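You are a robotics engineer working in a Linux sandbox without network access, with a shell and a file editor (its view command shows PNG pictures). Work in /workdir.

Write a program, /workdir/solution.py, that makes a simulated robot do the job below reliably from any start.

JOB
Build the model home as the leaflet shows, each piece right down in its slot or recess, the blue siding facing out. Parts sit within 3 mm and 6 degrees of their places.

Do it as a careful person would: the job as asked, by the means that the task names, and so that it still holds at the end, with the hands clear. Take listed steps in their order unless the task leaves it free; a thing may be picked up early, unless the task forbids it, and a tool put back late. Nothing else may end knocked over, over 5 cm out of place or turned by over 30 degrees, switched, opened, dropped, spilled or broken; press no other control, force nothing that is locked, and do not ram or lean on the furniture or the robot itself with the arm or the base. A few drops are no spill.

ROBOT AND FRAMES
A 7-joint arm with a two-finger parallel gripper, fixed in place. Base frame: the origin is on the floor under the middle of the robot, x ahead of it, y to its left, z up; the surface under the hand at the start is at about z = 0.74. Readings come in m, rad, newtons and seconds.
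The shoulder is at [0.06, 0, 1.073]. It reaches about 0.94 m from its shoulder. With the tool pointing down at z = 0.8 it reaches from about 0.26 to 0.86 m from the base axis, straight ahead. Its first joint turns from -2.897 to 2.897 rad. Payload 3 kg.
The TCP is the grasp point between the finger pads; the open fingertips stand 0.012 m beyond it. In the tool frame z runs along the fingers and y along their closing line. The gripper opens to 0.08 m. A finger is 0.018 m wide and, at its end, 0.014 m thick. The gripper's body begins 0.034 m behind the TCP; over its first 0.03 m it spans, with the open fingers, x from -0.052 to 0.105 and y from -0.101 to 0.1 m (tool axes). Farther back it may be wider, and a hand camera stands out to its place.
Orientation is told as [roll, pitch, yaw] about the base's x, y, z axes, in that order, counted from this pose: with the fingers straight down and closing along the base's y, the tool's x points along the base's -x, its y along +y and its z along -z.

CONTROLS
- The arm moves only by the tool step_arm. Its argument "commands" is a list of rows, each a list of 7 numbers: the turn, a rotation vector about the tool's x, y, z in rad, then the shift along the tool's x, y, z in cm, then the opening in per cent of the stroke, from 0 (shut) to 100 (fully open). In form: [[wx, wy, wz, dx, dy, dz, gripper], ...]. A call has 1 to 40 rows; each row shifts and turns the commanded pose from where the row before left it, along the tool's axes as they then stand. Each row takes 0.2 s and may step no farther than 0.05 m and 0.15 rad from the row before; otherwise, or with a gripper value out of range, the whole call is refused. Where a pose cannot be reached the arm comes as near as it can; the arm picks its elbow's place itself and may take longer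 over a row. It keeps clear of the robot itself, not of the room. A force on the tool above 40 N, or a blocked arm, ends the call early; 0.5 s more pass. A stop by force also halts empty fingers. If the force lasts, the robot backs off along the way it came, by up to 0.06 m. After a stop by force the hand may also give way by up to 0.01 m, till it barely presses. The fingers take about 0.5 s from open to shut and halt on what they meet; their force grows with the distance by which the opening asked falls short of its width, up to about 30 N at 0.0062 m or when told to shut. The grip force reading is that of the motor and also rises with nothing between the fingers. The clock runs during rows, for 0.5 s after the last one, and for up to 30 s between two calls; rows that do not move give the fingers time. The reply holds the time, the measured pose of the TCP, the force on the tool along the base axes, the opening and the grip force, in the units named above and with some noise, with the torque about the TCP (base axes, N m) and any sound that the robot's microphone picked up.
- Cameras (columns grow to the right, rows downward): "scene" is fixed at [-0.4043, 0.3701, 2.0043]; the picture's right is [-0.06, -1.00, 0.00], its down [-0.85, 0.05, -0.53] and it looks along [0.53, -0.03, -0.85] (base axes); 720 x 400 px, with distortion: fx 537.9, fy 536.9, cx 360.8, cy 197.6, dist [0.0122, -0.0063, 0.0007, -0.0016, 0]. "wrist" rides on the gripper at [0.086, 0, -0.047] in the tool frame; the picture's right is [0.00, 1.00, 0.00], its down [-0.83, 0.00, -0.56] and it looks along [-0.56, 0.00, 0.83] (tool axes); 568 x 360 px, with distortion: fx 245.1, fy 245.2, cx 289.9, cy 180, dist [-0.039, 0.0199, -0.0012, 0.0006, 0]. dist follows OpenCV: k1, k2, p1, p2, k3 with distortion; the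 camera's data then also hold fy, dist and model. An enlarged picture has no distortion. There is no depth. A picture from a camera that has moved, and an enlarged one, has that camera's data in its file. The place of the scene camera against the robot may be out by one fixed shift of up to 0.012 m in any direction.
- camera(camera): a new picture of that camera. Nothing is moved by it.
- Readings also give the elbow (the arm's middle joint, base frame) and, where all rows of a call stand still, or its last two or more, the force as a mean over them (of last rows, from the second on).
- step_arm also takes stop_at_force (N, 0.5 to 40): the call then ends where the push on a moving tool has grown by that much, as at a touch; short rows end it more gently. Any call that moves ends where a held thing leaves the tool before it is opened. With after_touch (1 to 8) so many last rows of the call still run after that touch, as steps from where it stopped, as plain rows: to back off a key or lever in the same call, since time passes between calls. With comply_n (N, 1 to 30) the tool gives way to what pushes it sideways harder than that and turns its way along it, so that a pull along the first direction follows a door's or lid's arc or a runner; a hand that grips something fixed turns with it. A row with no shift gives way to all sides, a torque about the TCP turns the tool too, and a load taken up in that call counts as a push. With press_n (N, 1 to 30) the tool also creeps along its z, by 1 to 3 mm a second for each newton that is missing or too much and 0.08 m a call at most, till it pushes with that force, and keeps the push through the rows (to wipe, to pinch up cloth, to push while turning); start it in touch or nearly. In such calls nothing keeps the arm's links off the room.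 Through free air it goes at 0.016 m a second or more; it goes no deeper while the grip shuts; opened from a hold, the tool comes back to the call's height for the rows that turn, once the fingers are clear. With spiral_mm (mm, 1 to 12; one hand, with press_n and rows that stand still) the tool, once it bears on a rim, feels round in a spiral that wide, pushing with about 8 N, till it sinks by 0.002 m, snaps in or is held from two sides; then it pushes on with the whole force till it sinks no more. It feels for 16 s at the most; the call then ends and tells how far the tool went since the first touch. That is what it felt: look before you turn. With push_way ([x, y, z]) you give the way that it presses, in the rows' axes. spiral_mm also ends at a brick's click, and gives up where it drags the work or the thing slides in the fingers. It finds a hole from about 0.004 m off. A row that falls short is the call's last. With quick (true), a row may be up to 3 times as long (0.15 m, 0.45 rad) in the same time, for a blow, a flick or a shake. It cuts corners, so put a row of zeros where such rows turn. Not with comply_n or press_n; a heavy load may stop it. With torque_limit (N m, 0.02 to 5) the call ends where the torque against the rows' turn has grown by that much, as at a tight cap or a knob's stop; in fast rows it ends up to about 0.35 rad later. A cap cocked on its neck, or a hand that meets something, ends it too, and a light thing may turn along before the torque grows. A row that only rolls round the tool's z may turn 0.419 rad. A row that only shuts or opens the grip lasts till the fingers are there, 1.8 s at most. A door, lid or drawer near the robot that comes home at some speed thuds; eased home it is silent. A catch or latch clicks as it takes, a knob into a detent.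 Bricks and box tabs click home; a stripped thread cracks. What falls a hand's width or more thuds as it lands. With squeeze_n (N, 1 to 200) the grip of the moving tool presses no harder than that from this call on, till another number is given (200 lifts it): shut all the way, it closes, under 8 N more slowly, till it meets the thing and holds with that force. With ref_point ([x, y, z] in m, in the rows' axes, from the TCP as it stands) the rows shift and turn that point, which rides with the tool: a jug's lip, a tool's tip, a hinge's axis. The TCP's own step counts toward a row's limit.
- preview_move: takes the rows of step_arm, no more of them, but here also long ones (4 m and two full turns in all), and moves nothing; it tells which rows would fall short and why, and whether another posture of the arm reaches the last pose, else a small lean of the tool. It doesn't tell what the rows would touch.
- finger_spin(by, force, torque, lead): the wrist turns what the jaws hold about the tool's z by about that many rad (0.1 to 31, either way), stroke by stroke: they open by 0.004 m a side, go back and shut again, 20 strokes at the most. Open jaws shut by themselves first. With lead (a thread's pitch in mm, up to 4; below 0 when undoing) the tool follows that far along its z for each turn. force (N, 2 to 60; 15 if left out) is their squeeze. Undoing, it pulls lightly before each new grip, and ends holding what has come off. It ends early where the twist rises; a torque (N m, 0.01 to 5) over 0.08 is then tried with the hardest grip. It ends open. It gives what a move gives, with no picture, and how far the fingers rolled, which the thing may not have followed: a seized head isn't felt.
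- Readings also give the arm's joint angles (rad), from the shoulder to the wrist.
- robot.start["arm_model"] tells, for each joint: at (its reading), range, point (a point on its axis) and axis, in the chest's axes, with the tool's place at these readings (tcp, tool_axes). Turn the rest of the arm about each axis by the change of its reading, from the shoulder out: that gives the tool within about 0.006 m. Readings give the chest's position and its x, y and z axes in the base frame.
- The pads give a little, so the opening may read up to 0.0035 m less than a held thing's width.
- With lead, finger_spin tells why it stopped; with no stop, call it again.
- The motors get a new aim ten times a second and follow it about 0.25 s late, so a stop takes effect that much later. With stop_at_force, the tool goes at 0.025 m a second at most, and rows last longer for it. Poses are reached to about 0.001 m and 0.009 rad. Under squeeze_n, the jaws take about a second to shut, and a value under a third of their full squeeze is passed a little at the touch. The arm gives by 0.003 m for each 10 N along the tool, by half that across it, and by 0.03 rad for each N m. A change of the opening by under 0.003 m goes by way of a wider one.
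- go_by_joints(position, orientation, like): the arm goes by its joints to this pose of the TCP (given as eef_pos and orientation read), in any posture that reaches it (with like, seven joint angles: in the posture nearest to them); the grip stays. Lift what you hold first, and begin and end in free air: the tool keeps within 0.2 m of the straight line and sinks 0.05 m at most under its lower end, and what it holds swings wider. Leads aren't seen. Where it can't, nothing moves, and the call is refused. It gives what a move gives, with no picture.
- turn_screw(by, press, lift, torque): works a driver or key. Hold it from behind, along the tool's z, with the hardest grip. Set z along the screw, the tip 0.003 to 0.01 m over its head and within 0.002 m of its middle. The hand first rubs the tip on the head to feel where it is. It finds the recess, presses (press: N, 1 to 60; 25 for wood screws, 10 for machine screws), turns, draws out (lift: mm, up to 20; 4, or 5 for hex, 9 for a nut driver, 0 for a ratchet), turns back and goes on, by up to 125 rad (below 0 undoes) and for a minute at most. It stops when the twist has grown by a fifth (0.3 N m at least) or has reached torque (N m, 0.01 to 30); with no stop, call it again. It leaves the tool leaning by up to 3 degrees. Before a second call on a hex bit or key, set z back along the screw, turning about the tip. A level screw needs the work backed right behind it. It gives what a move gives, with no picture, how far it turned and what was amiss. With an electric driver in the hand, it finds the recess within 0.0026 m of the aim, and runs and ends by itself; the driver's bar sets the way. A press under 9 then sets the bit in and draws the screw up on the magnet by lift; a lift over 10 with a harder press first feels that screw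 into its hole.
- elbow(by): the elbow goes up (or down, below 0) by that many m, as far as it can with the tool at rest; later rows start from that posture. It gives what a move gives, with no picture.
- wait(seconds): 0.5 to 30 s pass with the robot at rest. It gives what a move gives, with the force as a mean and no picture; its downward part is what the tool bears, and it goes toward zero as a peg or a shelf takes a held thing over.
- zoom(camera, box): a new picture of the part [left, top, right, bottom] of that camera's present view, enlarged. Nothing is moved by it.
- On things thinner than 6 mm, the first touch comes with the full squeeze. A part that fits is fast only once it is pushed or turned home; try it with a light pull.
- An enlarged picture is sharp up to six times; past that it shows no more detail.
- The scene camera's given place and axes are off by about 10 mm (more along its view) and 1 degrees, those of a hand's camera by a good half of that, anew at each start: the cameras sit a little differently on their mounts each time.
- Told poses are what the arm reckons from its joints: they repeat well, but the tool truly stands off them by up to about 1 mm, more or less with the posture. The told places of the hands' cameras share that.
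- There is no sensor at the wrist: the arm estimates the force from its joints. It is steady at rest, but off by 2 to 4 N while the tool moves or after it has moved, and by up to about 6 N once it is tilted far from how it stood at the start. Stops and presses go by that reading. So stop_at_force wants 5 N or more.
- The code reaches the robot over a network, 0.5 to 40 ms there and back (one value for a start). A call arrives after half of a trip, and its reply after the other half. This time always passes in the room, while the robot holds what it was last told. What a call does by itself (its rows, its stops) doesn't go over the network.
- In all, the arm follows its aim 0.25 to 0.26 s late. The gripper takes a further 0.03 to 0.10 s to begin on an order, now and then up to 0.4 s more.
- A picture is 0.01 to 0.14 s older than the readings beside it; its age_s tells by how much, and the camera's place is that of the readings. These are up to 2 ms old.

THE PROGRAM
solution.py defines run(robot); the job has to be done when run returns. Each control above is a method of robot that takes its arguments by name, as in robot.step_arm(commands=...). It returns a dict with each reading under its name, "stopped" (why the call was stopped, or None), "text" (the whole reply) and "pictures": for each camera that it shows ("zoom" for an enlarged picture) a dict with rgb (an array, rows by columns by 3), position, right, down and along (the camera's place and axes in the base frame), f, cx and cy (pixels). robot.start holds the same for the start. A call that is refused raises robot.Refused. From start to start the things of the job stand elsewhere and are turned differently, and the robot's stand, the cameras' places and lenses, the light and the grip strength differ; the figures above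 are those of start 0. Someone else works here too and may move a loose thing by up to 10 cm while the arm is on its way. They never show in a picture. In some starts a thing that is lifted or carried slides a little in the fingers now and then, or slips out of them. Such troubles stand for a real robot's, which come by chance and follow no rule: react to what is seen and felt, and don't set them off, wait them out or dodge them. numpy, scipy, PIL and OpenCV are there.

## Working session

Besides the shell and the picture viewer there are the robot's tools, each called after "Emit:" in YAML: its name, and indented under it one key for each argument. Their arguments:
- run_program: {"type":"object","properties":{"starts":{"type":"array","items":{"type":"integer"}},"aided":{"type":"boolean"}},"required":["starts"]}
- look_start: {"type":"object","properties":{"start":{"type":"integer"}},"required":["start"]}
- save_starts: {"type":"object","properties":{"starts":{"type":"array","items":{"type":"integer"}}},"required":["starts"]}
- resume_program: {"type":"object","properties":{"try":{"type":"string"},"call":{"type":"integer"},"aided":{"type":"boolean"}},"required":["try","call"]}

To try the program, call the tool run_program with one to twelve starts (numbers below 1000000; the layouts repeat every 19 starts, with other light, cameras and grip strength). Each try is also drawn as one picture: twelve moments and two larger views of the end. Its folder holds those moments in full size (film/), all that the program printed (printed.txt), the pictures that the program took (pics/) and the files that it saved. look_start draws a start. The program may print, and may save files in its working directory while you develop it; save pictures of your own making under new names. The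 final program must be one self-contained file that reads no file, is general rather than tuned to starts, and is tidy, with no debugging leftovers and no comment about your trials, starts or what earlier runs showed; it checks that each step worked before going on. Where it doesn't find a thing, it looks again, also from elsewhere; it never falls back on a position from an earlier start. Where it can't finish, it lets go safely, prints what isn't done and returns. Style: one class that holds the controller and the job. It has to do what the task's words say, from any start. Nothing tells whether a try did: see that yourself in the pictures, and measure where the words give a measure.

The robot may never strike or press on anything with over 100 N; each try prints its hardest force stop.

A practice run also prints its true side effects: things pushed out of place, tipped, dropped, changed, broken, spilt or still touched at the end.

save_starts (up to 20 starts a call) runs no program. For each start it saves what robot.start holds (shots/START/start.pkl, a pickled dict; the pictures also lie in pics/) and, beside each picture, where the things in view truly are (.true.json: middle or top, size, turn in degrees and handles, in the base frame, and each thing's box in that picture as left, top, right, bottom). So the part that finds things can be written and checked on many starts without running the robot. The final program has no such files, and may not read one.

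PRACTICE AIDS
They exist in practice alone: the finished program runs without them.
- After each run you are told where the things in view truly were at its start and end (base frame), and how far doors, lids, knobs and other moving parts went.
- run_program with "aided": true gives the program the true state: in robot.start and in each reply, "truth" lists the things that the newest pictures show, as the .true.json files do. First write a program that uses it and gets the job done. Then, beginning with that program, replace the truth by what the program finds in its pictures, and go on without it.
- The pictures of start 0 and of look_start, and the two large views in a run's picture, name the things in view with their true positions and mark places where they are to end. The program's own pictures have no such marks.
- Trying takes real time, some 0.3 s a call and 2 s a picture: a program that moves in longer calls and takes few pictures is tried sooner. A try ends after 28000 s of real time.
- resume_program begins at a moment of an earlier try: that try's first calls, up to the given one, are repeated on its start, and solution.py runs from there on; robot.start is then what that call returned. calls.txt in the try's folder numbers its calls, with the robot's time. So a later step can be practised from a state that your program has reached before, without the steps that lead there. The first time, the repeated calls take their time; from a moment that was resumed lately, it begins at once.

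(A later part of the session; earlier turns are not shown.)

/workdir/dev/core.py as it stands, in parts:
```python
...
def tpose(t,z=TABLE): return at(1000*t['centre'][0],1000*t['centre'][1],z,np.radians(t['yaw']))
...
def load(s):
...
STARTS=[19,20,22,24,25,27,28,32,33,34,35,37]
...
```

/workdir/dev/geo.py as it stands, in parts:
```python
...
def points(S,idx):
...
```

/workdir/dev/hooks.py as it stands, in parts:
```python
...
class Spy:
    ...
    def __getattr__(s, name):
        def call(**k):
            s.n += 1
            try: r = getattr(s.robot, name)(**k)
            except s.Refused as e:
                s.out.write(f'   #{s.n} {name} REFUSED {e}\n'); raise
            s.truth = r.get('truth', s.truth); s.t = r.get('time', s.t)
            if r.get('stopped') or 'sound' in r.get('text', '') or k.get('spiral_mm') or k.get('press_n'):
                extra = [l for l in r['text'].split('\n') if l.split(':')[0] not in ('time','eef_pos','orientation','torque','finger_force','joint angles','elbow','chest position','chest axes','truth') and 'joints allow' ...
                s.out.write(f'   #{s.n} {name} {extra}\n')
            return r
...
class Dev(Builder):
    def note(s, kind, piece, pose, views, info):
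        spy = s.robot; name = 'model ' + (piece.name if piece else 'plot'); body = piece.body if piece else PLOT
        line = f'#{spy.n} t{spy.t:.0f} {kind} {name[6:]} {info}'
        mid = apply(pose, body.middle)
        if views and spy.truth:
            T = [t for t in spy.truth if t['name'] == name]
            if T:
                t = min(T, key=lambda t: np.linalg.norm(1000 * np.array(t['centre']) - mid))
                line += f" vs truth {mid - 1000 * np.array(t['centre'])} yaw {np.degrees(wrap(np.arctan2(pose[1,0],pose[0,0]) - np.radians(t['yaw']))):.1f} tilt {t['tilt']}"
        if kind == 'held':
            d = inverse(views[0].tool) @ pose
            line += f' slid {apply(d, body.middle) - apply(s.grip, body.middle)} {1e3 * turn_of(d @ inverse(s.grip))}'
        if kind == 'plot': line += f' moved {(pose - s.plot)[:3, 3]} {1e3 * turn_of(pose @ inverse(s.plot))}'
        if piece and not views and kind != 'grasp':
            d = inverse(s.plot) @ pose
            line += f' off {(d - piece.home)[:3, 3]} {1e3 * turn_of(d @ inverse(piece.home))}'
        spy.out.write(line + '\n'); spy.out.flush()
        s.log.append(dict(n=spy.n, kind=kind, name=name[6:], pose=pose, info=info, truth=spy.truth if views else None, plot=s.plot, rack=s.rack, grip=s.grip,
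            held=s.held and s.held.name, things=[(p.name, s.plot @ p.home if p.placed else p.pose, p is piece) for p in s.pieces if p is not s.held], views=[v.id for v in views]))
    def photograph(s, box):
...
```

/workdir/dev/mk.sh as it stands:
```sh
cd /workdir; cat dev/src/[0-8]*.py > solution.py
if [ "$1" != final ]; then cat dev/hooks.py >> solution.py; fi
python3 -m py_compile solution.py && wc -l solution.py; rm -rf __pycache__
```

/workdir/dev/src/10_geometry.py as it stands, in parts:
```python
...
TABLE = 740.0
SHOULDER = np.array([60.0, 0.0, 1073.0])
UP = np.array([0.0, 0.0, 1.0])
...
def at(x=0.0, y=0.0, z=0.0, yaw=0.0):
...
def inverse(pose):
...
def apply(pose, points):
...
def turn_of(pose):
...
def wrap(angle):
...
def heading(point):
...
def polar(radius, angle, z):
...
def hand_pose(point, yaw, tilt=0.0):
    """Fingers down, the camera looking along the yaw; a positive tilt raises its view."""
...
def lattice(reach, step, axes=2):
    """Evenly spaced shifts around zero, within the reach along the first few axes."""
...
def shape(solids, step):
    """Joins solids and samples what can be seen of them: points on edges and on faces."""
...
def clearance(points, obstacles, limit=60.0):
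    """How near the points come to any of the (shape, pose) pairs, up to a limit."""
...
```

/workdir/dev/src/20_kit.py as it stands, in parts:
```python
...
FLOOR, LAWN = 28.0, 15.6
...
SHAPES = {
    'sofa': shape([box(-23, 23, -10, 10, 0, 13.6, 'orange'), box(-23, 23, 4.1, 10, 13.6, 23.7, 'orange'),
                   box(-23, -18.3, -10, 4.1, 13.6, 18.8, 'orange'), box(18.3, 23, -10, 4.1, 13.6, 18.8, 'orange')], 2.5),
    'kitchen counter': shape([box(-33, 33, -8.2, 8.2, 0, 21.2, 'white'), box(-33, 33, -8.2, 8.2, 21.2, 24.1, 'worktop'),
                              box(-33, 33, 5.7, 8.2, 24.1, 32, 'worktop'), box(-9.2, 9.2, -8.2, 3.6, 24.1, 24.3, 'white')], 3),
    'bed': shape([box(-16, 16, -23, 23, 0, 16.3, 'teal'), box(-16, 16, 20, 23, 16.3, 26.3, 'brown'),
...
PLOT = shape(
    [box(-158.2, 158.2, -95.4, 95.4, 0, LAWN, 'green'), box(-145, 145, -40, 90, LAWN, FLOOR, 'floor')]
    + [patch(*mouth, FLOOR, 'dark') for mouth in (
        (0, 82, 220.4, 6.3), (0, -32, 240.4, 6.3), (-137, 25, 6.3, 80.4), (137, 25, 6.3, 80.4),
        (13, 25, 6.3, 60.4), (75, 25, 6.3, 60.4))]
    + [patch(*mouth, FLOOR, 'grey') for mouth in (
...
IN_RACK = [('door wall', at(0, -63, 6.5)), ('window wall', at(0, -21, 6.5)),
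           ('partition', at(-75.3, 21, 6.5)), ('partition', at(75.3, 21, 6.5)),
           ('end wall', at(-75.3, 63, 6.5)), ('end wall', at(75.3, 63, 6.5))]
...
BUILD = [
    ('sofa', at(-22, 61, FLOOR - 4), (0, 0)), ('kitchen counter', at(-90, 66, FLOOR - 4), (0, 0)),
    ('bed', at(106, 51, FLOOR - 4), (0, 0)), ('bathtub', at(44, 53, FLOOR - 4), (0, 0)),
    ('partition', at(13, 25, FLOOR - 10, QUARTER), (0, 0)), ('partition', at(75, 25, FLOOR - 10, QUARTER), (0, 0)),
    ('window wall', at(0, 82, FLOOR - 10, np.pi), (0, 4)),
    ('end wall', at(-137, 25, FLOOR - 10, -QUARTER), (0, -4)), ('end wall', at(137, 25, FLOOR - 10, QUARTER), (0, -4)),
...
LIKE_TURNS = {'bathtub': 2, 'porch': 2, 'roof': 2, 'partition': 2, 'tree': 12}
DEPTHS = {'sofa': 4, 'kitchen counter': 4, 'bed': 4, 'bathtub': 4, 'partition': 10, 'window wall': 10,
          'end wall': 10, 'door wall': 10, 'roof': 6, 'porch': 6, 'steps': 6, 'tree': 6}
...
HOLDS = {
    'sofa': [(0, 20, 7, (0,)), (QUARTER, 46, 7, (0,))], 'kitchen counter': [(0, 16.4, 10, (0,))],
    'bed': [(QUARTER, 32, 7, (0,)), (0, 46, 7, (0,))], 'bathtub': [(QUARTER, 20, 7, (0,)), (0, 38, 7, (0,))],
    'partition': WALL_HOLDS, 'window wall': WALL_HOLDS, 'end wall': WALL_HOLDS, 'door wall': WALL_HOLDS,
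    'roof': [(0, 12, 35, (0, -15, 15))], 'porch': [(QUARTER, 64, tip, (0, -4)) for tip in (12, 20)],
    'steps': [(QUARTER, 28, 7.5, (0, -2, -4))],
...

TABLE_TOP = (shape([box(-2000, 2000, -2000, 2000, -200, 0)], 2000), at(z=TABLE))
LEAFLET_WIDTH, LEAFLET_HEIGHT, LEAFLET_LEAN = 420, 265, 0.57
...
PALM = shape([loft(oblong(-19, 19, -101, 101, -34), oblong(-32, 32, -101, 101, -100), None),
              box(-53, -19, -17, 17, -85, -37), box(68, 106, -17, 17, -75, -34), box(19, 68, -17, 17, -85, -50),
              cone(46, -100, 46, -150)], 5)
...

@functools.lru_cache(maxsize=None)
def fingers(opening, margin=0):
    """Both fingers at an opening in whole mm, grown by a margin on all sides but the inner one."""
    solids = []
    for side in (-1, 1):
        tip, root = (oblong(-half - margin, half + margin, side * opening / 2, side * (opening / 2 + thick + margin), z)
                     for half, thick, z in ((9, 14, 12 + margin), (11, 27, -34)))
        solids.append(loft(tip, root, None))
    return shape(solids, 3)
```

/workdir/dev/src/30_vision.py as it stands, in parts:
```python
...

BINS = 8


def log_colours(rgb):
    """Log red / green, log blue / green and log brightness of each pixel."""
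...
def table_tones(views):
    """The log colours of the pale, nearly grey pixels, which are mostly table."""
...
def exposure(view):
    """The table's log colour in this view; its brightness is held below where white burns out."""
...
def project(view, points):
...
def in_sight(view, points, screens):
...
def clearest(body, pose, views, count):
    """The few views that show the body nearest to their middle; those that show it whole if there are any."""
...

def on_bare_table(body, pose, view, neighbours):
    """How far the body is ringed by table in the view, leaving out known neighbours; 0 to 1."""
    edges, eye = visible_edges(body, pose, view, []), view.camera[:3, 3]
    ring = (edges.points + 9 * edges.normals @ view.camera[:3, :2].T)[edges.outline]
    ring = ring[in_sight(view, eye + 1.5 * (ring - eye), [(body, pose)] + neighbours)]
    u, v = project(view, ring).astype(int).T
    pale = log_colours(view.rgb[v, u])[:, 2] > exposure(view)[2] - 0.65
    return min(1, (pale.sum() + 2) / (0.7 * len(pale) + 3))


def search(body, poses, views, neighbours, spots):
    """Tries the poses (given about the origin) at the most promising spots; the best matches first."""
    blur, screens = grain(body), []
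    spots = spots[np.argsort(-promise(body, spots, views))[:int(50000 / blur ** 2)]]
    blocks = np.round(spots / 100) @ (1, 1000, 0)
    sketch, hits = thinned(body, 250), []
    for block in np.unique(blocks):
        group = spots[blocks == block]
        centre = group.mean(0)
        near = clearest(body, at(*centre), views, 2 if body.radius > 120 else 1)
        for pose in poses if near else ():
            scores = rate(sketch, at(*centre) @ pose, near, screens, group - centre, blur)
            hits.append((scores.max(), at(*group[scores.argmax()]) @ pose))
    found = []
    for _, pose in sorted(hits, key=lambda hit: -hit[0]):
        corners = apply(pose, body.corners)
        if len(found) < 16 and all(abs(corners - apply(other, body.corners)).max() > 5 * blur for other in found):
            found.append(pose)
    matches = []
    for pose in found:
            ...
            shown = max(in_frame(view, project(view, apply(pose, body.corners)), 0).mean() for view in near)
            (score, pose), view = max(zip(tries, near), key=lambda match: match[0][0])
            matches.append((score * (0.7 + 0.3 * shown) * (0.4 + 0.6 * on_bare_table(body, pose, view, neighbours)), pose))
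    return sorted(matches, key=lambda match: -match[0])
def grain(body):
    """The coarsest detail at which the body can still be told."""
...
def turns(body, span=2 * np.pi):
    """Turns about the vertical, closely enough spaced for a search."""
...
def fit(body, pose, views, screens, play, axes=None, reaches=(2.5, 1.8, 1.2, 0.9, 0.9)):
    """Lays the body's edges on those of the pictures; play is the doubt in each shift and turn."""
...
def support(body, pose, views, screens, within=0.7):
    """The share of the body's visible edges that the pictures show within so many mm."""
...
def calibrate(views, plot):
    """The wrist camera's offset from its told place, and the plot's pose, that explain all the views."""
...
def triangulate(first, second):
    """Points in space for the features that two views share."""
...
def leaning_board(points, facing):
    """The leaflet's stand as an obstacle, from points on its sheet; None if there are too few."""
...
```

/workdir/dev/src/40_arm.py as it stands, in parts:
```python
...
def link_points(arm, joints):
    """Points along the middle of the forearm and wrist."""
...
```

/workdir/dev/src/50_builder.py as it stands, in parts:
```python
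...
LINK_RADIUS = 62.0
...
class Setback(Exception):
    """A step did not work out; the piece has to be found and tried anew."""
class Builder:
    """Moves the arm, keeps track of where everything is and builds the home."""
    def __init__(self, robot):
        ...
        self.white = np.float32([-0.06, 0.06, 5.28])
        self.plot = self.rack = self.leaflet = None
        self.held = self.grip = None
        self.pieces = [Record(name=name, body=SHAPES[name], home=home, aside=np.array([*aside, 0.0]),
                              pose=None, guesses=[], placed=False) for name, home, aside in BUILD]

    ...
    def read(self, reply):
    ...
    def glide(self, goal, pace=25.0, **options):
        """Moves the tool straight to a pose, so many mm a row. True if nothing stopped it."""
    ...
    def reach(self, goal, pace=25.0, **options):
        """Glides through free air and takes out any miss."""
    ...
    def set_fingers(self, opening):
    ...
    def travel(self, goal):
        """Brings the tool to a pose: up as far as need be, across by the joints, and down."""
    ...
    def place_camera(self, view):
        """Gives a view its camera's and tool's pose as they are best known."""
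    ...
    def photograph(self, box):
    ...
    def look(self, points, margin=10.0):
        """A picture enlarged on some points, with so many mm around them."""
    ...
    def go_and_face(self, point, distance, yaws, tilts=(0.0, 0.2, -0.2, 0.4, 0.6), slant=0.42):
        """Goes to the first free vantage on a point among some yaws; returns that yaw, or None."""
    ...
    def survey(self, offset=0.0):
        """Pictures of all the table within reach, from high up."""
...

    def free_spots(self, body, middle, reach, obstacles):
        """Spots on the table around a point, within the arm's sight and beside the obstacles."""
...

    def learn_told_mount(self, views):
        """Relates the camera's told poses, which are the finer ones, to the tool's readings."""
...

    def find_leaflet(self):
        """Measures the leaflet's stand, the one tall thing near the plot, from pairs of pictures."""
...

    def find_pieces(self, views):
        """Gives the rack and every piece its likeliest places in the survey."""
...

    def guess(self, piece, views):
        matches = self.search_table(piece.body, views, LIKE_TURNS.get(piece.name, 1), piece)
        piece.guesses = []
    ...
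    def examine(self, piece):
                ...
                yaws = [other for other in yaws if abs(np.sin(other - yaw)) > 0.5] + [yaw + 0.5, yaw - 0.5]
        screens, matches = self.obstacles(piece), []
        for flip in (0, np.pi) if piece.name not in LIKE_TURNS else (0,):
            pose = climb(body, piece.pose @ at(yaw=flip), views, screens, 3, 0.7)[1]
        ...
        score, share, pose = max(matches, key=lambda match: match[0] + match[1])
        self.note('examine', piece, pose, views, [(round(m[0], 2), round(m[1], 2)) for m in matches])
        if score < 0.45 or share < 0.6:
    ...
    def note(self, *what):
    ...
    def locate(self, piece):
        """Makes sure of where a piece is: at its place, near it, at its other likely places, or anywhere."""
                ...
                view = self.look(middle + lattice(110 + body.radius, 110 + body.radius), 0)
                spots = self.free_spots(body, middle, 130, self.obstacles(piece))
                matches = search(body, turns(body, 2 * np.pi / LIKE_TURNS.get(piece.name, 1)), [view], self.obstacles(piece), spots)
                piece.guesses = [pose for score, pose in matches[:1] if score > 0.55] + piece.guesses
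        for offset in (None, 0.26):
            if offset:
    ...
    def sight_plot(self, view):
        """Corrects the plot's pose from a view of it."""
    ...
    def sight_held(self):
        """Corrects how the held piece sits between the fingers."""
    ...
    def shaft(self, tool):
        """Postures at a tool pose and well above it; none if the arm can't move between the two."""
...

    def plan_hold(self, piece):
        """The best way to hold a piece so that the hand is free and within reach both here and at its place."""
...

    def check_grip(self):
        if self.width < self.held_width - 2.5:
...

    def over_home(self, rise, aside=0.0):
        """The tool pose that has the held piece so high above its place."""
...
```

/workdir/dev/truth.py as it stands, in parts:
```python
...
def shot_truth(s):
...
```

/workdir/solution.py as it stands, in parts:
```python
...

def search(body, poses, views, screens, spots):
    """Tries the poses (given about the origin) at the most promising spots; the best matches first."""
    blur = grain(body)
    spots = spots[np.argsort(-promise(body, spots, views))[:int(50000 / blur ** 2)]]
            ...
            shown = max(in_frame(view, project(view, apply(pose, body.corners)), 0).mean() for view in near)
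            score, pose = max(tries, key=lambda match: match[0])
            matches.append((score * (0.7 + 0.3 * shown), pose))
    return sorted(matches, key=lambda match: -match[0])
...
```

View /workdir/dev/a.jpg

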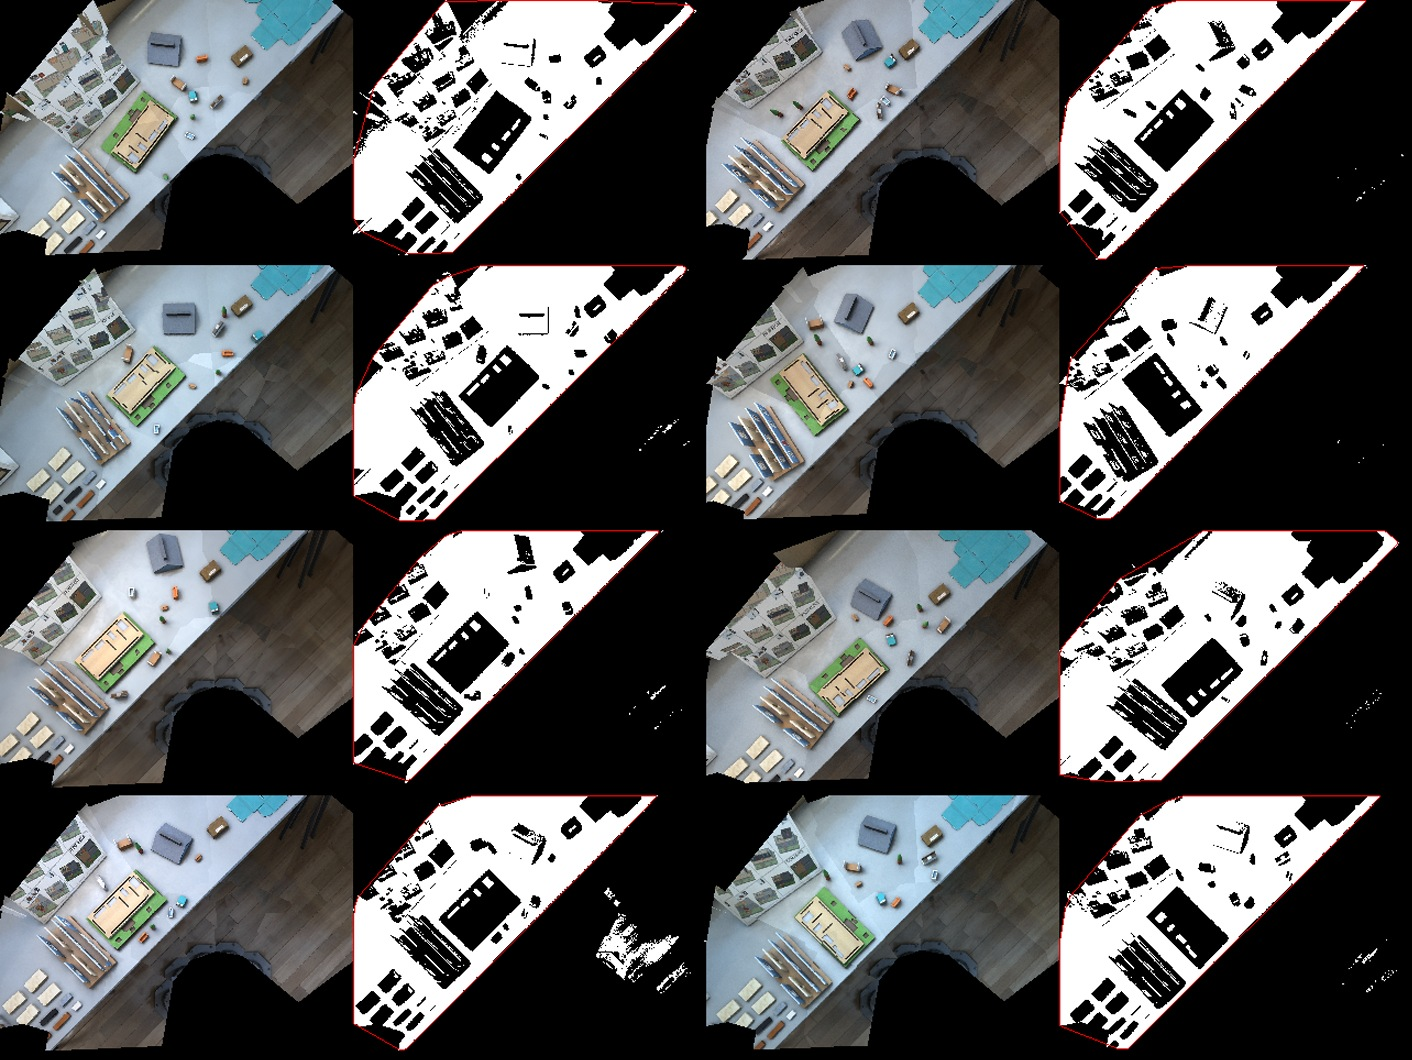

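```bash
cd /workdir; export OMP_NUM_THREADS=1; cat dev/truth.py; cat > dev/t1.py <<'E'
exec(open('/workdir/dev/core.py').read())
from truth import shot_truth
for s in range(19):
    T=shot_truth(s)
    P=[t for t in T if t['name']=='model plot'][0];Lf=[t for t in T if t['name']=='model leaflet']
    pp=tpose(P);o=''
    for n,h,_ in BUILD[-4:]:
        q=(pp@h)[:3,3];o+=' %s r%.0f'%(n,np.linalg.norm((q-SHOULDER)[:2]))
    front=-pp[:3,1];print(s,P['centre'][:2],P['yaw'],'front vs heading %.0f'%np.degrees(wrap(np.arctan2(front[1],front[0])-heading(pp[:3,3]))),o,Lf and (Lf[0]['centre'],Lf[0]['yaw'],Lf[0]['size']),len([t for t in T if t['name'].startswith('model')]))
E
python3 dev/t1.py
```

```text
import pickle,json,glob,numpy as np
def shot_truth(s):
    out=[]
    for f in glob.glob(f'/workdir/shots/{s}/pics/*.true.json')+glob.glob(f'/workdir/shots/{s}/*.true.json'):
        j=json.load(open(f)); j=j if isinstance(j,list) else j.get('things',j)
        for t in j:
            if not any(t['name']==o['name'] and np.allclose(t.get('centre',[0]),o.get('centre',[0]),atol=.004) for o in out): out.append(t)
    return out
def log_truth(L):
    out=[]
    for l in L:
        for t in l.get('truth') or []:
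            if not any(t['name']==o['name'] and np.allclose(t.get('centre',[0]),o.get('centre',[0]),atol=.004) for o in out): out.append(t)
    return out
0 [0.399, 0.366] 143.0 front vs heading 6  porch r561 steps r586 tree r595 tree r569 [] 16
1 [0.407, 0.48] -43.0 front vs heading 173  porch r544 steps r519 tree r553 tree r516 [] 16
2 [0.476, 0.431] -45.0 front vs heading 179  porch r545 steps r520 tree r544 tree r531 [] 16
3 [0.451, 0.337] -44.0 front vs heading -175  porch r458 steps r432 tree r449 tree r459 [] 15
4 [0.395, 0.424] 145.0 front vs heading 3  porch r601 steps r626 tree r631 tree r613 [] 16
5 [0.41, 0.528] -141.0 front vs heading 73  porch r695 steps r704 tree r775 tree r591 [] 16
6 [0.443, 0.475] -45.0 front vs heading 174  porch r561 steps r536 tree r567 tree r535 [] 16
7 [0.518, 0.442] -41.0 front vs heading -175  porch r578 steps r552 tree r566 tree r577 [] 16
8 [0.333, 0.351] 133.0 front vs heading -9  porch r496 steps r522 tree r514 tree r531 [] 16
9 [0.477, 0.421] -45.0 front vs heading 180  porch r538 steps r513 tree r536 tree r526 [] 16
10 [0.458, 0.412] -47.0 front vs heading 177  porch r521 steps r496 tree r523 tree r502 [] 16
11 [0.473, 0.358] -44.0 front vs heading -175  porch r488 steps r462 tree r479 tree r488 [] 16
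12 [0.44, 0.307] -42.0 front vs heading -171  porch r427 steps r402 tree r413 tree r438 [] 16
13 [0.401, 0.416] 45.0 front vs heading -96  porch r490 steps r491 tree r411 tree r611 [] 16
14 [0.474, 0.342] 133.0 front vs heading 3  porch r598 steps r623 tree r628 tree r610 [] 16
15 [0.63, -0.042] -93.0 front vs heading -179  porch r516 steps r491 tree r512 tree r507 [] 16
16 [0.353, 0.449] -132.0 front vs heading 81  porch r591 steps r598 tree r673 tree r480 [] 16
17 [0.353, 0.37] -42.0 front vs heading 176  porch r421 steps r396 tree r428 tree r402 [] 16
18 [0.677, -0.064] -90.0 front vs heading -174  porch r561 steps r535 tree r548 tree r562 [] 16
```

```bash
cd /workdir; export OMP_NUM_THREADS=1; python3 - <<'E'
def sub(f,a,b,n=1):
    s=open(f).read(); assert s.count(a)>=1,(f,a); open(f,'w').write(s.replace(a,b) if n==0 else s.replace(a,b,n))
def cut(f,a,b,new):
    s=open(f).read(); i=s.index(a); j=s.index(b,i) if b else len(s); open(f,'w').write(s[:i]+new+s[j:])
V='dev/src/30_vision.py';B='dev/src/50_builder.py';K='dev/src/20_kit.py'
cut(V,'def on_bare_table','def search(','''def chart_table(views):
    """Two charts on a grid: where the table top is, and how far each cell is from anything not bare table."""
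    grid = lattice(CHART_REACH, CHART_CELL) + TABLE * UP
    bare, nearest = np.zeros(len(grid), np.uint8), np.ones(len(grid))
    for view in views:
        pixels = project(view, grid)
        off_middle = abs(pixels / view.rgb.shape[1::-1] - 0.5).max(1)
        better = in_sight(view, grid, []) & (off_middle < nearest)
        u, v = pixels[better].astype(int).T
        tone = log_colours(cv2.blur(view.rgb, (3, 3))[v, u]) - exposure(view)
        bare[better], nearest[better] = (abs(tone[:, :2]).max(1) < 0.1) & (tone[:, 2] > -0.6), off_middle[better]
    bare = cv2.morphologyEx(bare.reshape(round(len(grid) ** 0.5), -1), cv2.MORPH_OPEN, np.ones((3, 3)))
    outline = max(cv2.findContours(bare, cv2.RETR_EXTERNAL, cv2.CHAIN_APPROX_SIMPLE)[0], key=cv2.contourArea)
    top = cv2.fillConvexPoly(np.zeros_like(bare), cv2.convexHull(outline), 1)
    return top > 0, CHART_CELL * cv2.distanceTransform(bare * top, cv2.DIST_L2, 5)


def charted(chart, points):
    cells = np.round((points[:, :2] + CHART_REACH) / CHART_CELL).astype(int)
    return chart[tuple(np.clip(cells, 0, len(chart) - 1).T)]


''')
sub(V,'BINS = 8\n','BINS = 8\nCHART_REACH, CHART_CELL = 1100, 5\n')
sub(V,'def search(body, poses, views, neighbours, spots):','def search(body, poses, views, screens, spots):')
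sub(V,'blur, screens = grain(body), []','blur = grain(body)')
sub(V,'''            (score, pose), view = max(zip(tries, near), key=lambda match: match[0][0])
            matches.append((score * (0.7 + 0.3 * shown) * (0.4 + 0.6 * on_bare_table(body, pose, view, neighbours)), pose))''','''            score, pose = max(tries, key=lambda match: match[0])
            matches.append((score * (0.6 + 0.4 * shown), pose))''')
sub(B,"self.plot = self.rack = self.leaflet = None","self.plot = self.rack = self.leaflet = self.table_top = self.table_room = None")
sub(B,"pose=None, guesses=[], placed=False)","pose=None, guesses=[], refused=[], placed=False)")
cut(B,'    def free_spots','    def learn_told_mount','''    def free_spots(self, body, middle, reach, without=None):
        """Spots on the table around a point, within the arm's reach and beside the other things."""
        spots = np.array([*middle[:2], TABLE]) + lattice(reach, 1.5 * grain(body))
        spots = spots[charted(self.table_top, spots) & (np.linalg.norm((spots - SHOULDER)[:, :2], axis=1) < 980)]
        for other, pose in self.obstacles(without):
            local = apply(inverse(pose), spots)[:, :2]
            spots = spots[~((local > other.low[:2] - 5) & (local < other.high[:2] + 5)).all(1)]
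        return spots

    def search_table(self, body, views, piece=None, middle=(400, 100), reach=900):
        """The places where the views may show a body standing on the table, with their scores."""
        span = 2 * np.pi / LIKE_TURNS.get(piece and piece.name, 1)
        return search(body, turns(body, span), views, [], self.free_spots(body, middle, reach, piece))

    def find_plot(self, views):
        """Finds the plot, and on it learns how the camera really sits on the hand."""
        for score, guess in self.search_table(PLOT, views)[:2]:
            middle, close = apply(guess, (0, 0, FLOOR)), []
            angle = heading(middle)
            self.note('guess', None, guess, clearest(PLOT, guess, views, 1), round(score, 2))
            pairs = self.find_leaflet(angle)
            for turn, tilt, slant, aside in ((-1.5, 0, 0.45, 0), (0, -0.15, 0.7, -70), (0, 0.5, 0.4, 0),
                                             (0, -0.15, 0.7, 70), (1.5, 0, 0.45, 0)):
                point = middle + aside * np.array([-np.sin(angle), np.cos(angle), 0])
                if self.go_and_face(point, 290, [angle + k * turn for k in (1, 0.7, 0.4)], [tilt], slant) is not None:
                    close.append(self.look(middle + lattice(110, 110), 0))
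            self.learn_told_mount(views + close)
            mount, plot, used = calibrate([self.place_camera(v) for v in close + clearest(PLOT, guess, views, 2)], guess)
            self.note('calibrate', None, plot, close, used)
            if used >= 4:
                self.mount, self.plot = mount, plot
                self.leaflet = leaning_board(triangulate(*map(self.place_camera, pairs)), angle) or self.leaflet
                return True
        return False

''')
cut(B,'    def find_leaflet','    def find_pieces','''    def find_leaflet(self, angle):
        """Measures the leaflet's stand, the one tall thing near the plot, from a pair of pictures."""
        self.leaflet = None
        for tilt, radius in ((0.45, 480), (0.3, 580)):
            pair = []
            for side in (-45, 45):
                self.travel(hand_pose(polar(radius, angle + side / radius, TABLE + 430), angle, tilt))
                pair.append(self.photograph((85, 20, 483, 272)))
            self.leaflet = leaning_board(triangulate(*pair), angle)
            if self.leaflet:
                break
        return pair

''')
sub(B,"matches = self.search_table(piece.body, views, LIKE_TURNS.get(piece.name, 1), piece)","matches = self.search_table(piece.body, views, piece)")
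sub(B,'''        screens, matches = self.obstacles(piece), []
''','''        if not views:
            return False
        screens, matches = self.obstacles(piece), []
''')
sub(B,"[(round(m[0], 2), round(m[1], 2)) for m in matches])","' '.join('%.2f/%.2f' % m[:2] for m in matches))")
cut(B,"                spots = self.free_spots(body, middle, 130","        for offset in (None","""                matches = self.search_table(body, [view], piece, middle, 130)
                self.note('around', piece, matches[0][1] if matches else piece.pose, [view], [round(float(m[0]), 2) for m in matches[:4]])
                piece.guesses = [pose for score, pose in matches[:2] if score > 0.42] + piece.guesses
""")
cut(B,'    def plan_hold','    def check_grip','''    def plan_carry(self, piece, start, end, ways):
        """Of some ways to hold a piece, the best that leaves the hand free and within reach at two poses."""
        obstacles = self.obstacles(piece)
        count, plans = LIKE_TURNS.get(piece.name, 1), []

        def ease(tool, opening):
            palm = apply(tool, PALM.hull)
            around = min(clearance(palm, obstacles, 20), (palm[:, 2].min() - TABLE) / 1.5)
            if not charted(self.table_room, palm[palm[:, 2] < TABLE + 25]).all():
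                around = min(around, 6)
            tips = clearance(apply(tool, fingers(round(opening)).hull[::2]), [o for o in obstacles if o[0] is not PLOT], 6)
            return min(around, 3 * tips, 18)

        for hold in ways:
            there = ease(end @ hold.pose, hold.width + 7)
            for turn in range(count) if there > 3 else ():
                like = at(yaw=2 * np.pi * turn / count)
                grasp = start @ like @ hold.pose
                here = ease(grasp, min(hold.width + 12, 80))
                if here > 3:
                    failures = sum(np.linalg.norm(turn_of(grasp @ inverse(other))) < 0.3 for other in piece.refused)
                    merit = min(here, there) + 0.2 * (here + there) - hold.cost - 12 * failures
                    plans.append(Record(merit=merit, hold=hold, like=like, end=end))
        best = None
        for plan in sorted(plans, key=lambda plan: -plan.merit):
            if best and plan.merit < best.merit:
                break
            ends = self.shaft(start @ plan.like @ plan.hold.pose) + self.shaft(end @ plan.hold.pose)
            if len(ends) == 4:
                plan.merit -= 0.5 * abs(ends[0][6] - ends[2][6]) + 10 * max(0, 0.9 - min(joints[3] for joints in ends))
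                free = min(clearance(link_points(self.arm, joints), obstacles, 80) for joints in ends) > LINK_RADIUS + 5
                if free and (best is None or plan.merit > best.merit):
                    best = plan
        return best

    def rests(self, piece):
        """A few open spots on the table where a piece can be set down and taken anew."""
        spots = self.free_spots(PLOT, (400, 100), 700, piece)
        around = [(body, pose) for body, pose in self.obstacles(piece)]
        spots = spots[charted(self.table_room, spots) > piece.body.radius + 10]
        radius = np.linalg.norm((spots - SHOULDER)[:, :2], axis=1)
        merit = np.array([clearance(spot[None] + 10 * UP, around, 130) for spot in spots]) - 0.25 * abs(radius - 540)
        chosen = []
        for spot in spots[np.argsort(-merit)]:
            if len(chosen) < 4 and all(np.linalg.norm(spot - other) > 70 for other in chosen):
                chosen.append(spot)
        return chosen

    def plan(self, piece):
        """How to carry a piece to its place, or first to a rest where it can be held better."""
        home, ways = self.plot @ piece.home, holds(piece.name)
        best = self.plan_carry(piece, piece.pose, home, ways)
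        if best:
            best.final = True
        if (best and best.merit > 9) or piece.name in WALLS:
            return best
        first, last = (self.plan_carry(piece, pose, pose, ways) for pose in (piece.pose, home))
        bar = best.merit + 5 if best else -np.inf
        for spot, yaw in itertools.product(self.rests(piece), np.arange(12) * np.pi / 6) if first and last else ():
            legs = [self.plan_carry(piece, piece.pose, at(*spot, yaw), [first.hold]),
                    self.plan_carry(piece, at(*spot, yaw), home, [last.hold])]
            if all(legs) and min(leg.merit for leg in legs) > bar:
                best, bar = legs[0], min(leg.merit for leg in legs)
                best.final = False
        return best

    def pick(self, piece, plan):
        """Takes a piece up, and checks that it is between the fingers."""
        body, hold = piece.body, plan.hold
        piece.pose = piece.pose @ plan.like
        rise = apply(piece.pose, body.corners)[:, 2].max() - apply(piece.pose @ hold.pose, fingers(0).corners)[:, 2].min()
        self.travel(at(z=rise + 25) @ piece.pose @ hold.pose)
        self.set_fingers(hold.width + 12)
        view, screens = self.look(apply(piece.pose, body.corners)), self.obstacles(piece)
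        pose = fit(body, piece.pose, [view], screens, (1, 1, 0.3, 0.003, 0.003, 0.02), reaches=(1.8, 1.5, 1.2, 0.9, 0.9))
        share = support(body, pose, [view], screens, 0.9)
        self.note('pick', piece, pose, [view], '%.2f merit %.1f tilt %.2f final %s' % (share, plan.merit, np.arccos(-hold.pose[2, 2]), plan.final))
        if share < 0.5:
            raise Setback('it has moved')
        piece.pose = pose
        grasp = pose @ hold.pose
        if not (self.reach(at(z=rise + 8) @ grasp) and self.glide(grasp, 4, stop_at_force=8)):
            piece.refused.append(grasp)
            self.glide(at(z=rise + 25) @ self.aim)
            raise Setback('the hand met something')
        self.set_fingers(0)
        self.note('grasp', piece, pose, [], round(self.width, 1))
        if not -3.5 < self.width - hold.width < 1.5:
            self.set_fingers(hold.width + 12)
            self.glide(at(z=rise + 25) @ self.aim)
            raise Setback('the fingers missed it')
        self.held, self.grip, self.held_width = piece, inverse(self.tool) @ pose, self.width
        self.grip[1, 3] = inverse(hold.pose)[1, 3]
        self.glide(at(z=18) @ self.aim, 4)
        self.check_grip()

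''')
cut(B,'    def over_home',None,'''    def over(self, place, rise, shift=(0, 0)):
        """The tool pose that has the held piece so high above a place, shifted along and across the pads."""
        tool = at(z=rise) @ place @ inverse(self.grip)
        across = tool[:3, 1]
        return at(*(shift[0] * np.cross(across, UP) + shift[1] * across)) @ tool

    def take_aim(self):
        """Looks at the held piece and at the plot below it. True if the plot was seen."""
        self.check_grip()
        self.sight_held()
        return self.sight_plot(self.look(apply(self.plot, PLOT.corners[:16]), 0))

    def height_over(self, place):
        return self.tool[2, 3] - self.over(place, 0)[2, 3]

    def insert(self, place, depth):
        """Pushes the held piece down into a place, feeling about for it if it lands on the rim."""
        for shift in ((0, 0), (1.8, 0), (-1.8, 0), (0, 1.2), (0, -1.2), (3.6, 0), (-3.6, 0), (5.4, 0), (-5.4, 0)):
            self.glide(at(z=max(0, depth + 2.5 - self.height_over(place))) @ self.aim, 3)
            self.reach(self.over(place, depth + 2.5, shift), 3)
            self.note('entry', self.held, self.tool @ self.grip, [], shift)
            for _ in range(3):
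                before = self.height_over(place)
                self.glide(self.over(place, -4, shift), 1.5, stop_at_force=12)
                self.note('down', self.held, self.tool @ self.grip, [], (self.force, bool(self.stopped)))
                self.check_grip()
                if self.height_over(place) < 2.2:
                    return
                if self.height_over(place) > before - 0.6:
                    break
        raise Setback('it does not go into its place')

    def place(self):
        """Sets the held piece right down in its place and lets go."""
        piece = self.held
        depth = DEPTHS[piece.name]
        beside = [apply(other.home, other.body.corners) for other in self.pieces if other.placed]
        rise = max(max([FLOOR] + [corners[:, 2].max() for corners in beside]) - piece.home[2, 3], depth) + 24
        approach = at(*piece.aside) @ piece.home
        self.travel(self.over(self.plot @ approach, rise))
        if not self.take_aim():
            raise Setback('the plot is not where it was')
        self.reach(self.over(self.plot @ approach, rise))
        if not self.glide(self.over(self.plot @ approach, depth + 9), 5, stop_at_force=8):
            raise Setback('it met something above its place')
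        self.take_aim()
        self.insert(self.plot @ piece.home, depth)
        self.let_go()
        self.inspect(piece)

    def inspect(self, piece):
        """Checks from above that a piece sits in its place."""
        body, home = piece.body, self.plot @ piece.home
        view, screens = self.look(apply(home, body.corners), 25), self.obstacles(piece)
        piece.pose = fit(body, home, [view], screens, (2, 2, 2, 0.05, 0.05, 0.05))
        share = support(body, piece.pose, [view], screens, 0.9)
        miss = abs(apply(piece.pose, body.middle) - apply(home, body.middle)).max()
        self.note('inspect', piece, piece.pose, [view], '%.2f miss %.1f turn %.3f' % (share, miss, np.linalg.norm(turn_of(piece.pose @ inverse(home)))))
        piece.placed = True

    def set_down(self, place):
        """Stands the held piece on the table or back in the rack, and lets go."""
        depth = 12 if self.held.name in WALLS else 3
        self.travel(self.over(place, depth + 30))
        self.check_grip()
        self.sight_held()
        try:
            self.insert(place, depth)
        finally:
            self.let_go()

    def let_go(self):
        piece, self.held = self.held, None
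        piece.pose = self.tool @ self.grip
        rise = apply(piece.pose, piece.body.corners)[:, 2].max() - apply(self.tool, fingers(0).corners)[:, 2].min()
        self.glide(at(z=min(self.tool[2, 3] - self.aim[2, 3], 4)) @ self.aim)
        self.set_fingers(self.held_width + 8)
        self.glide(at(z=rise + 25) @ self.aim, 8)

    def recover(self, piece):
        """After a setback: notes where a lost piece fell, or puts a held one back."""
        if self.held:
            self.glide(at(z=30) @ self.aim, 6)
        if self.held and self.width < self.held_width - 2.5:
            self.held, piece.pose = None, at(*self.tool[:2, 3], TABLE)
        elif self.held:
            self.set_down(piece.pose)

    # ------------------------------------------------------------ the job

    def get_bearings(self):
        """Finds the table, the plot, the leaflet and the pieces."""
        for offset in (0.0, 0.26):
            views = self.survey(offset)
            self.white = np.float32(np.median(table_tones(views), 0))
            self.table_top, self.table_room = chart_table([self.place_camera(view) for view in views])
            if self.find_plot(views):
                self.table_top, self.table_room = chart_table([self.place_camera(view) for view in views])
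                return self.find_pieces(views)
        raise Setback('the plot was not found')

    def install(self, piece):
        """Brings one piece to its place, starting over after each setback."""
        for _ in range(4):
            try:
                self.recover(piece)
                self.locate(piece)
                plan = self.plan(piece)
                if plan is None:
                    raise Setback('there is no way to take hold of it')
                self.pick(piece, plan)
                if plan.final:
                    return self.place()
                self.set_down(plan.end)
            except Setback as setback:
                print(f'{piece.name}: {setback}')
                if 'not found' in str(setback):
                    break
        self.recover(piece)

    def build(self):
        self.get_bearings()
        for piece in self.pieces:
            self.install(piece)
        self.glide(at(z=100) @ self.aim)
        print('not in place:', [piece.name for piece in self.pieces if not piece.placed])


def run(robot):
    Builder(robot).build()
''')
sub(K,"TABLE_TOP = ","""WALLS = {name for name, _ in IN_RACK}

TABLE_TOP = """)
open(K,'a').write('''@functools.lru_cache(maxsize=None)
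def holds(name):
    """The tool poses on a piece at which the fingers can hold it, each with its width and how much it is shunned."""
    result = []
    tilts = (0, 0.17, -0.17, 0.35, -0.35, 0.5, -0.5, 0.65, -0.65, 0.78, -0.78)
    for (yaw, width, tip, shifts), side, tilt in itertools.product(HOLDS[name], (0, np.pi), tilts):
        for shift in shifts:
            height = tip + 5 * np.cos(tilt) + 9 * abs(np.sin(tilt))
            pose = at(yaw=yaw) @ hand_pose((shift, 0, height), side, tilt) @ at(z=-7)
            if clearance(apply(pose, PALM.hull), [(SHAPES[name], np.eye(4))], 4) >= 4:
                result.append(Record(pose=pose, width=width, cost=9 * abs(tilt) + 0.08 * abs(shift) + 0.03 * width))
    return result


''')
sub(B,'''def guess(self''','''def guess(self''')
sub('dev/hooks.py',"if kind == 'plot': line","if kind == 'inspect': line += f' off {(inverse(s.plot) @ pose - piece.home)[:3, 3]}'\n        if kind == 'plot': line")
sub('dev/hooks.py',"extra = [l for l in r['text']","extra = [l[:110] for l in r['text']")
sub('dev/hooks.py',"""            if r.get('stopped') or""","""            if (r.get('stopped') and 'as much as was asked' not in r['text']) or""")
sub('dev/hooks.py',"s.plot @ p.home if p.placed else p.pose","s.plot @ p.home if p.placed else p.pose")
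E
cat > dev/t_plan.py <<'E'
import time
exec(open('/workdir/dev/core.py').read())
from truth import shot_truth
for s in [int(a) for a in sys.argv[1:]]:
    st=pickle.load(open(f'shots/{s}/start.pkl','rb'));B=Builder(Record(start=st));T=shot_truth(s)
    V,_=load(19+s if 19+s in STARTS else 19);V=[v for v in V if v.tag=='survey'];B.table_top,B.table_room=chart_table(V)
    if 19+s not in STARTS: B.table_room=np.float32(cv2.distanceTransform(np.uint8(B.table_top|(s in(15,18))),2,5)*5)
    B.plot=tpose([t for t in T if t['name']=='model plot'][0]);B.rack=tpose([t for t in T if t['name']=='model door wall'][0])@at(0,63)
    for p in B.pieces:
        c=[t for t in T if t['name']=='model '+p.name]
        if c: p.pose=tpose(c[0],TABLE+(6.5 if 'wall' in p.name or 'part' in p.name else 0));T.remove(c[0])
    o='';t0=time.time()
    for p in B.pieces:
        for k in range(3):
          if p.pose is not None:
            pl=B.plan(p)
            if pl is None: o+='%s NONE(r%.0f) '%(p.name[:3],np.linalg.norm((p.pose[:3,3]-SHOULDER)[:2]));break
            if pl.merit<15 or not pl.final or k: o+='%s %.0f/%.0f%s '%(p.name[:3],pl.merit,np.degrees(np.arccos(-pl.hold.pose[2,2])),'' if pl.final else '->')
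            if pl.final: break
            p.pose=pl.end
        p.placed=True
    print(s,o,'%.0fs'%(time.time()-t0),flush=True)
E
sh dev/mk.sh; (python3 dev/t_plan.py 0 1 2 3 4 5 6 7 8 9 & python3 dev/t_plan.py 10 11 12 13 14 15 16 17 18; wait)
```

```text
1399 solution.py
0 ste 12/37  5s
1 por 14/20 ste 22/0-> ste 13/20 tre NONE(r730)  8s
10 por 14/20 ste 10/20 tre 20/10-> tre 20/29  14s
2 kit 10/37 ste 21/20-> ste 13/20 tre NONE(r735)  9s
11 por 13/20 ste 11/20 tre 4/20  14s
3 por 16/20-> por 15/20 ste 20/20-> ste 13/20 tre 12/20  9s
12 por 10/20 ste 8/20 tre 12/20  7s
4 ste 11/29  5s
13 ste 11/29  5s
5 por 15/10-> por 18/29 ste NONE(r526) tre 11/0  8s
14 bat 4/20 ste 7/10 tre 14/20  8s
6 por 13/20 ste 21/20-> ste 13/20  6s
7 por 10/20-> por 18/29 ste 5/10  10s
15 ste 24/0-> ste 13/20 tre 12/20 tre 8/20  14s
8 bat 11/20 ste 12/37  5s
16 por NONE(r525) ste 14/0-> ste 12/37  7s
9 por 12/20 ste 11/20 tre 12/20  5s
17 por 6/10 ste 15/29-> ste 8/10 tre 11/20  14s
18 roo 13/29 ste 9/29 tre 12/20  5s
```

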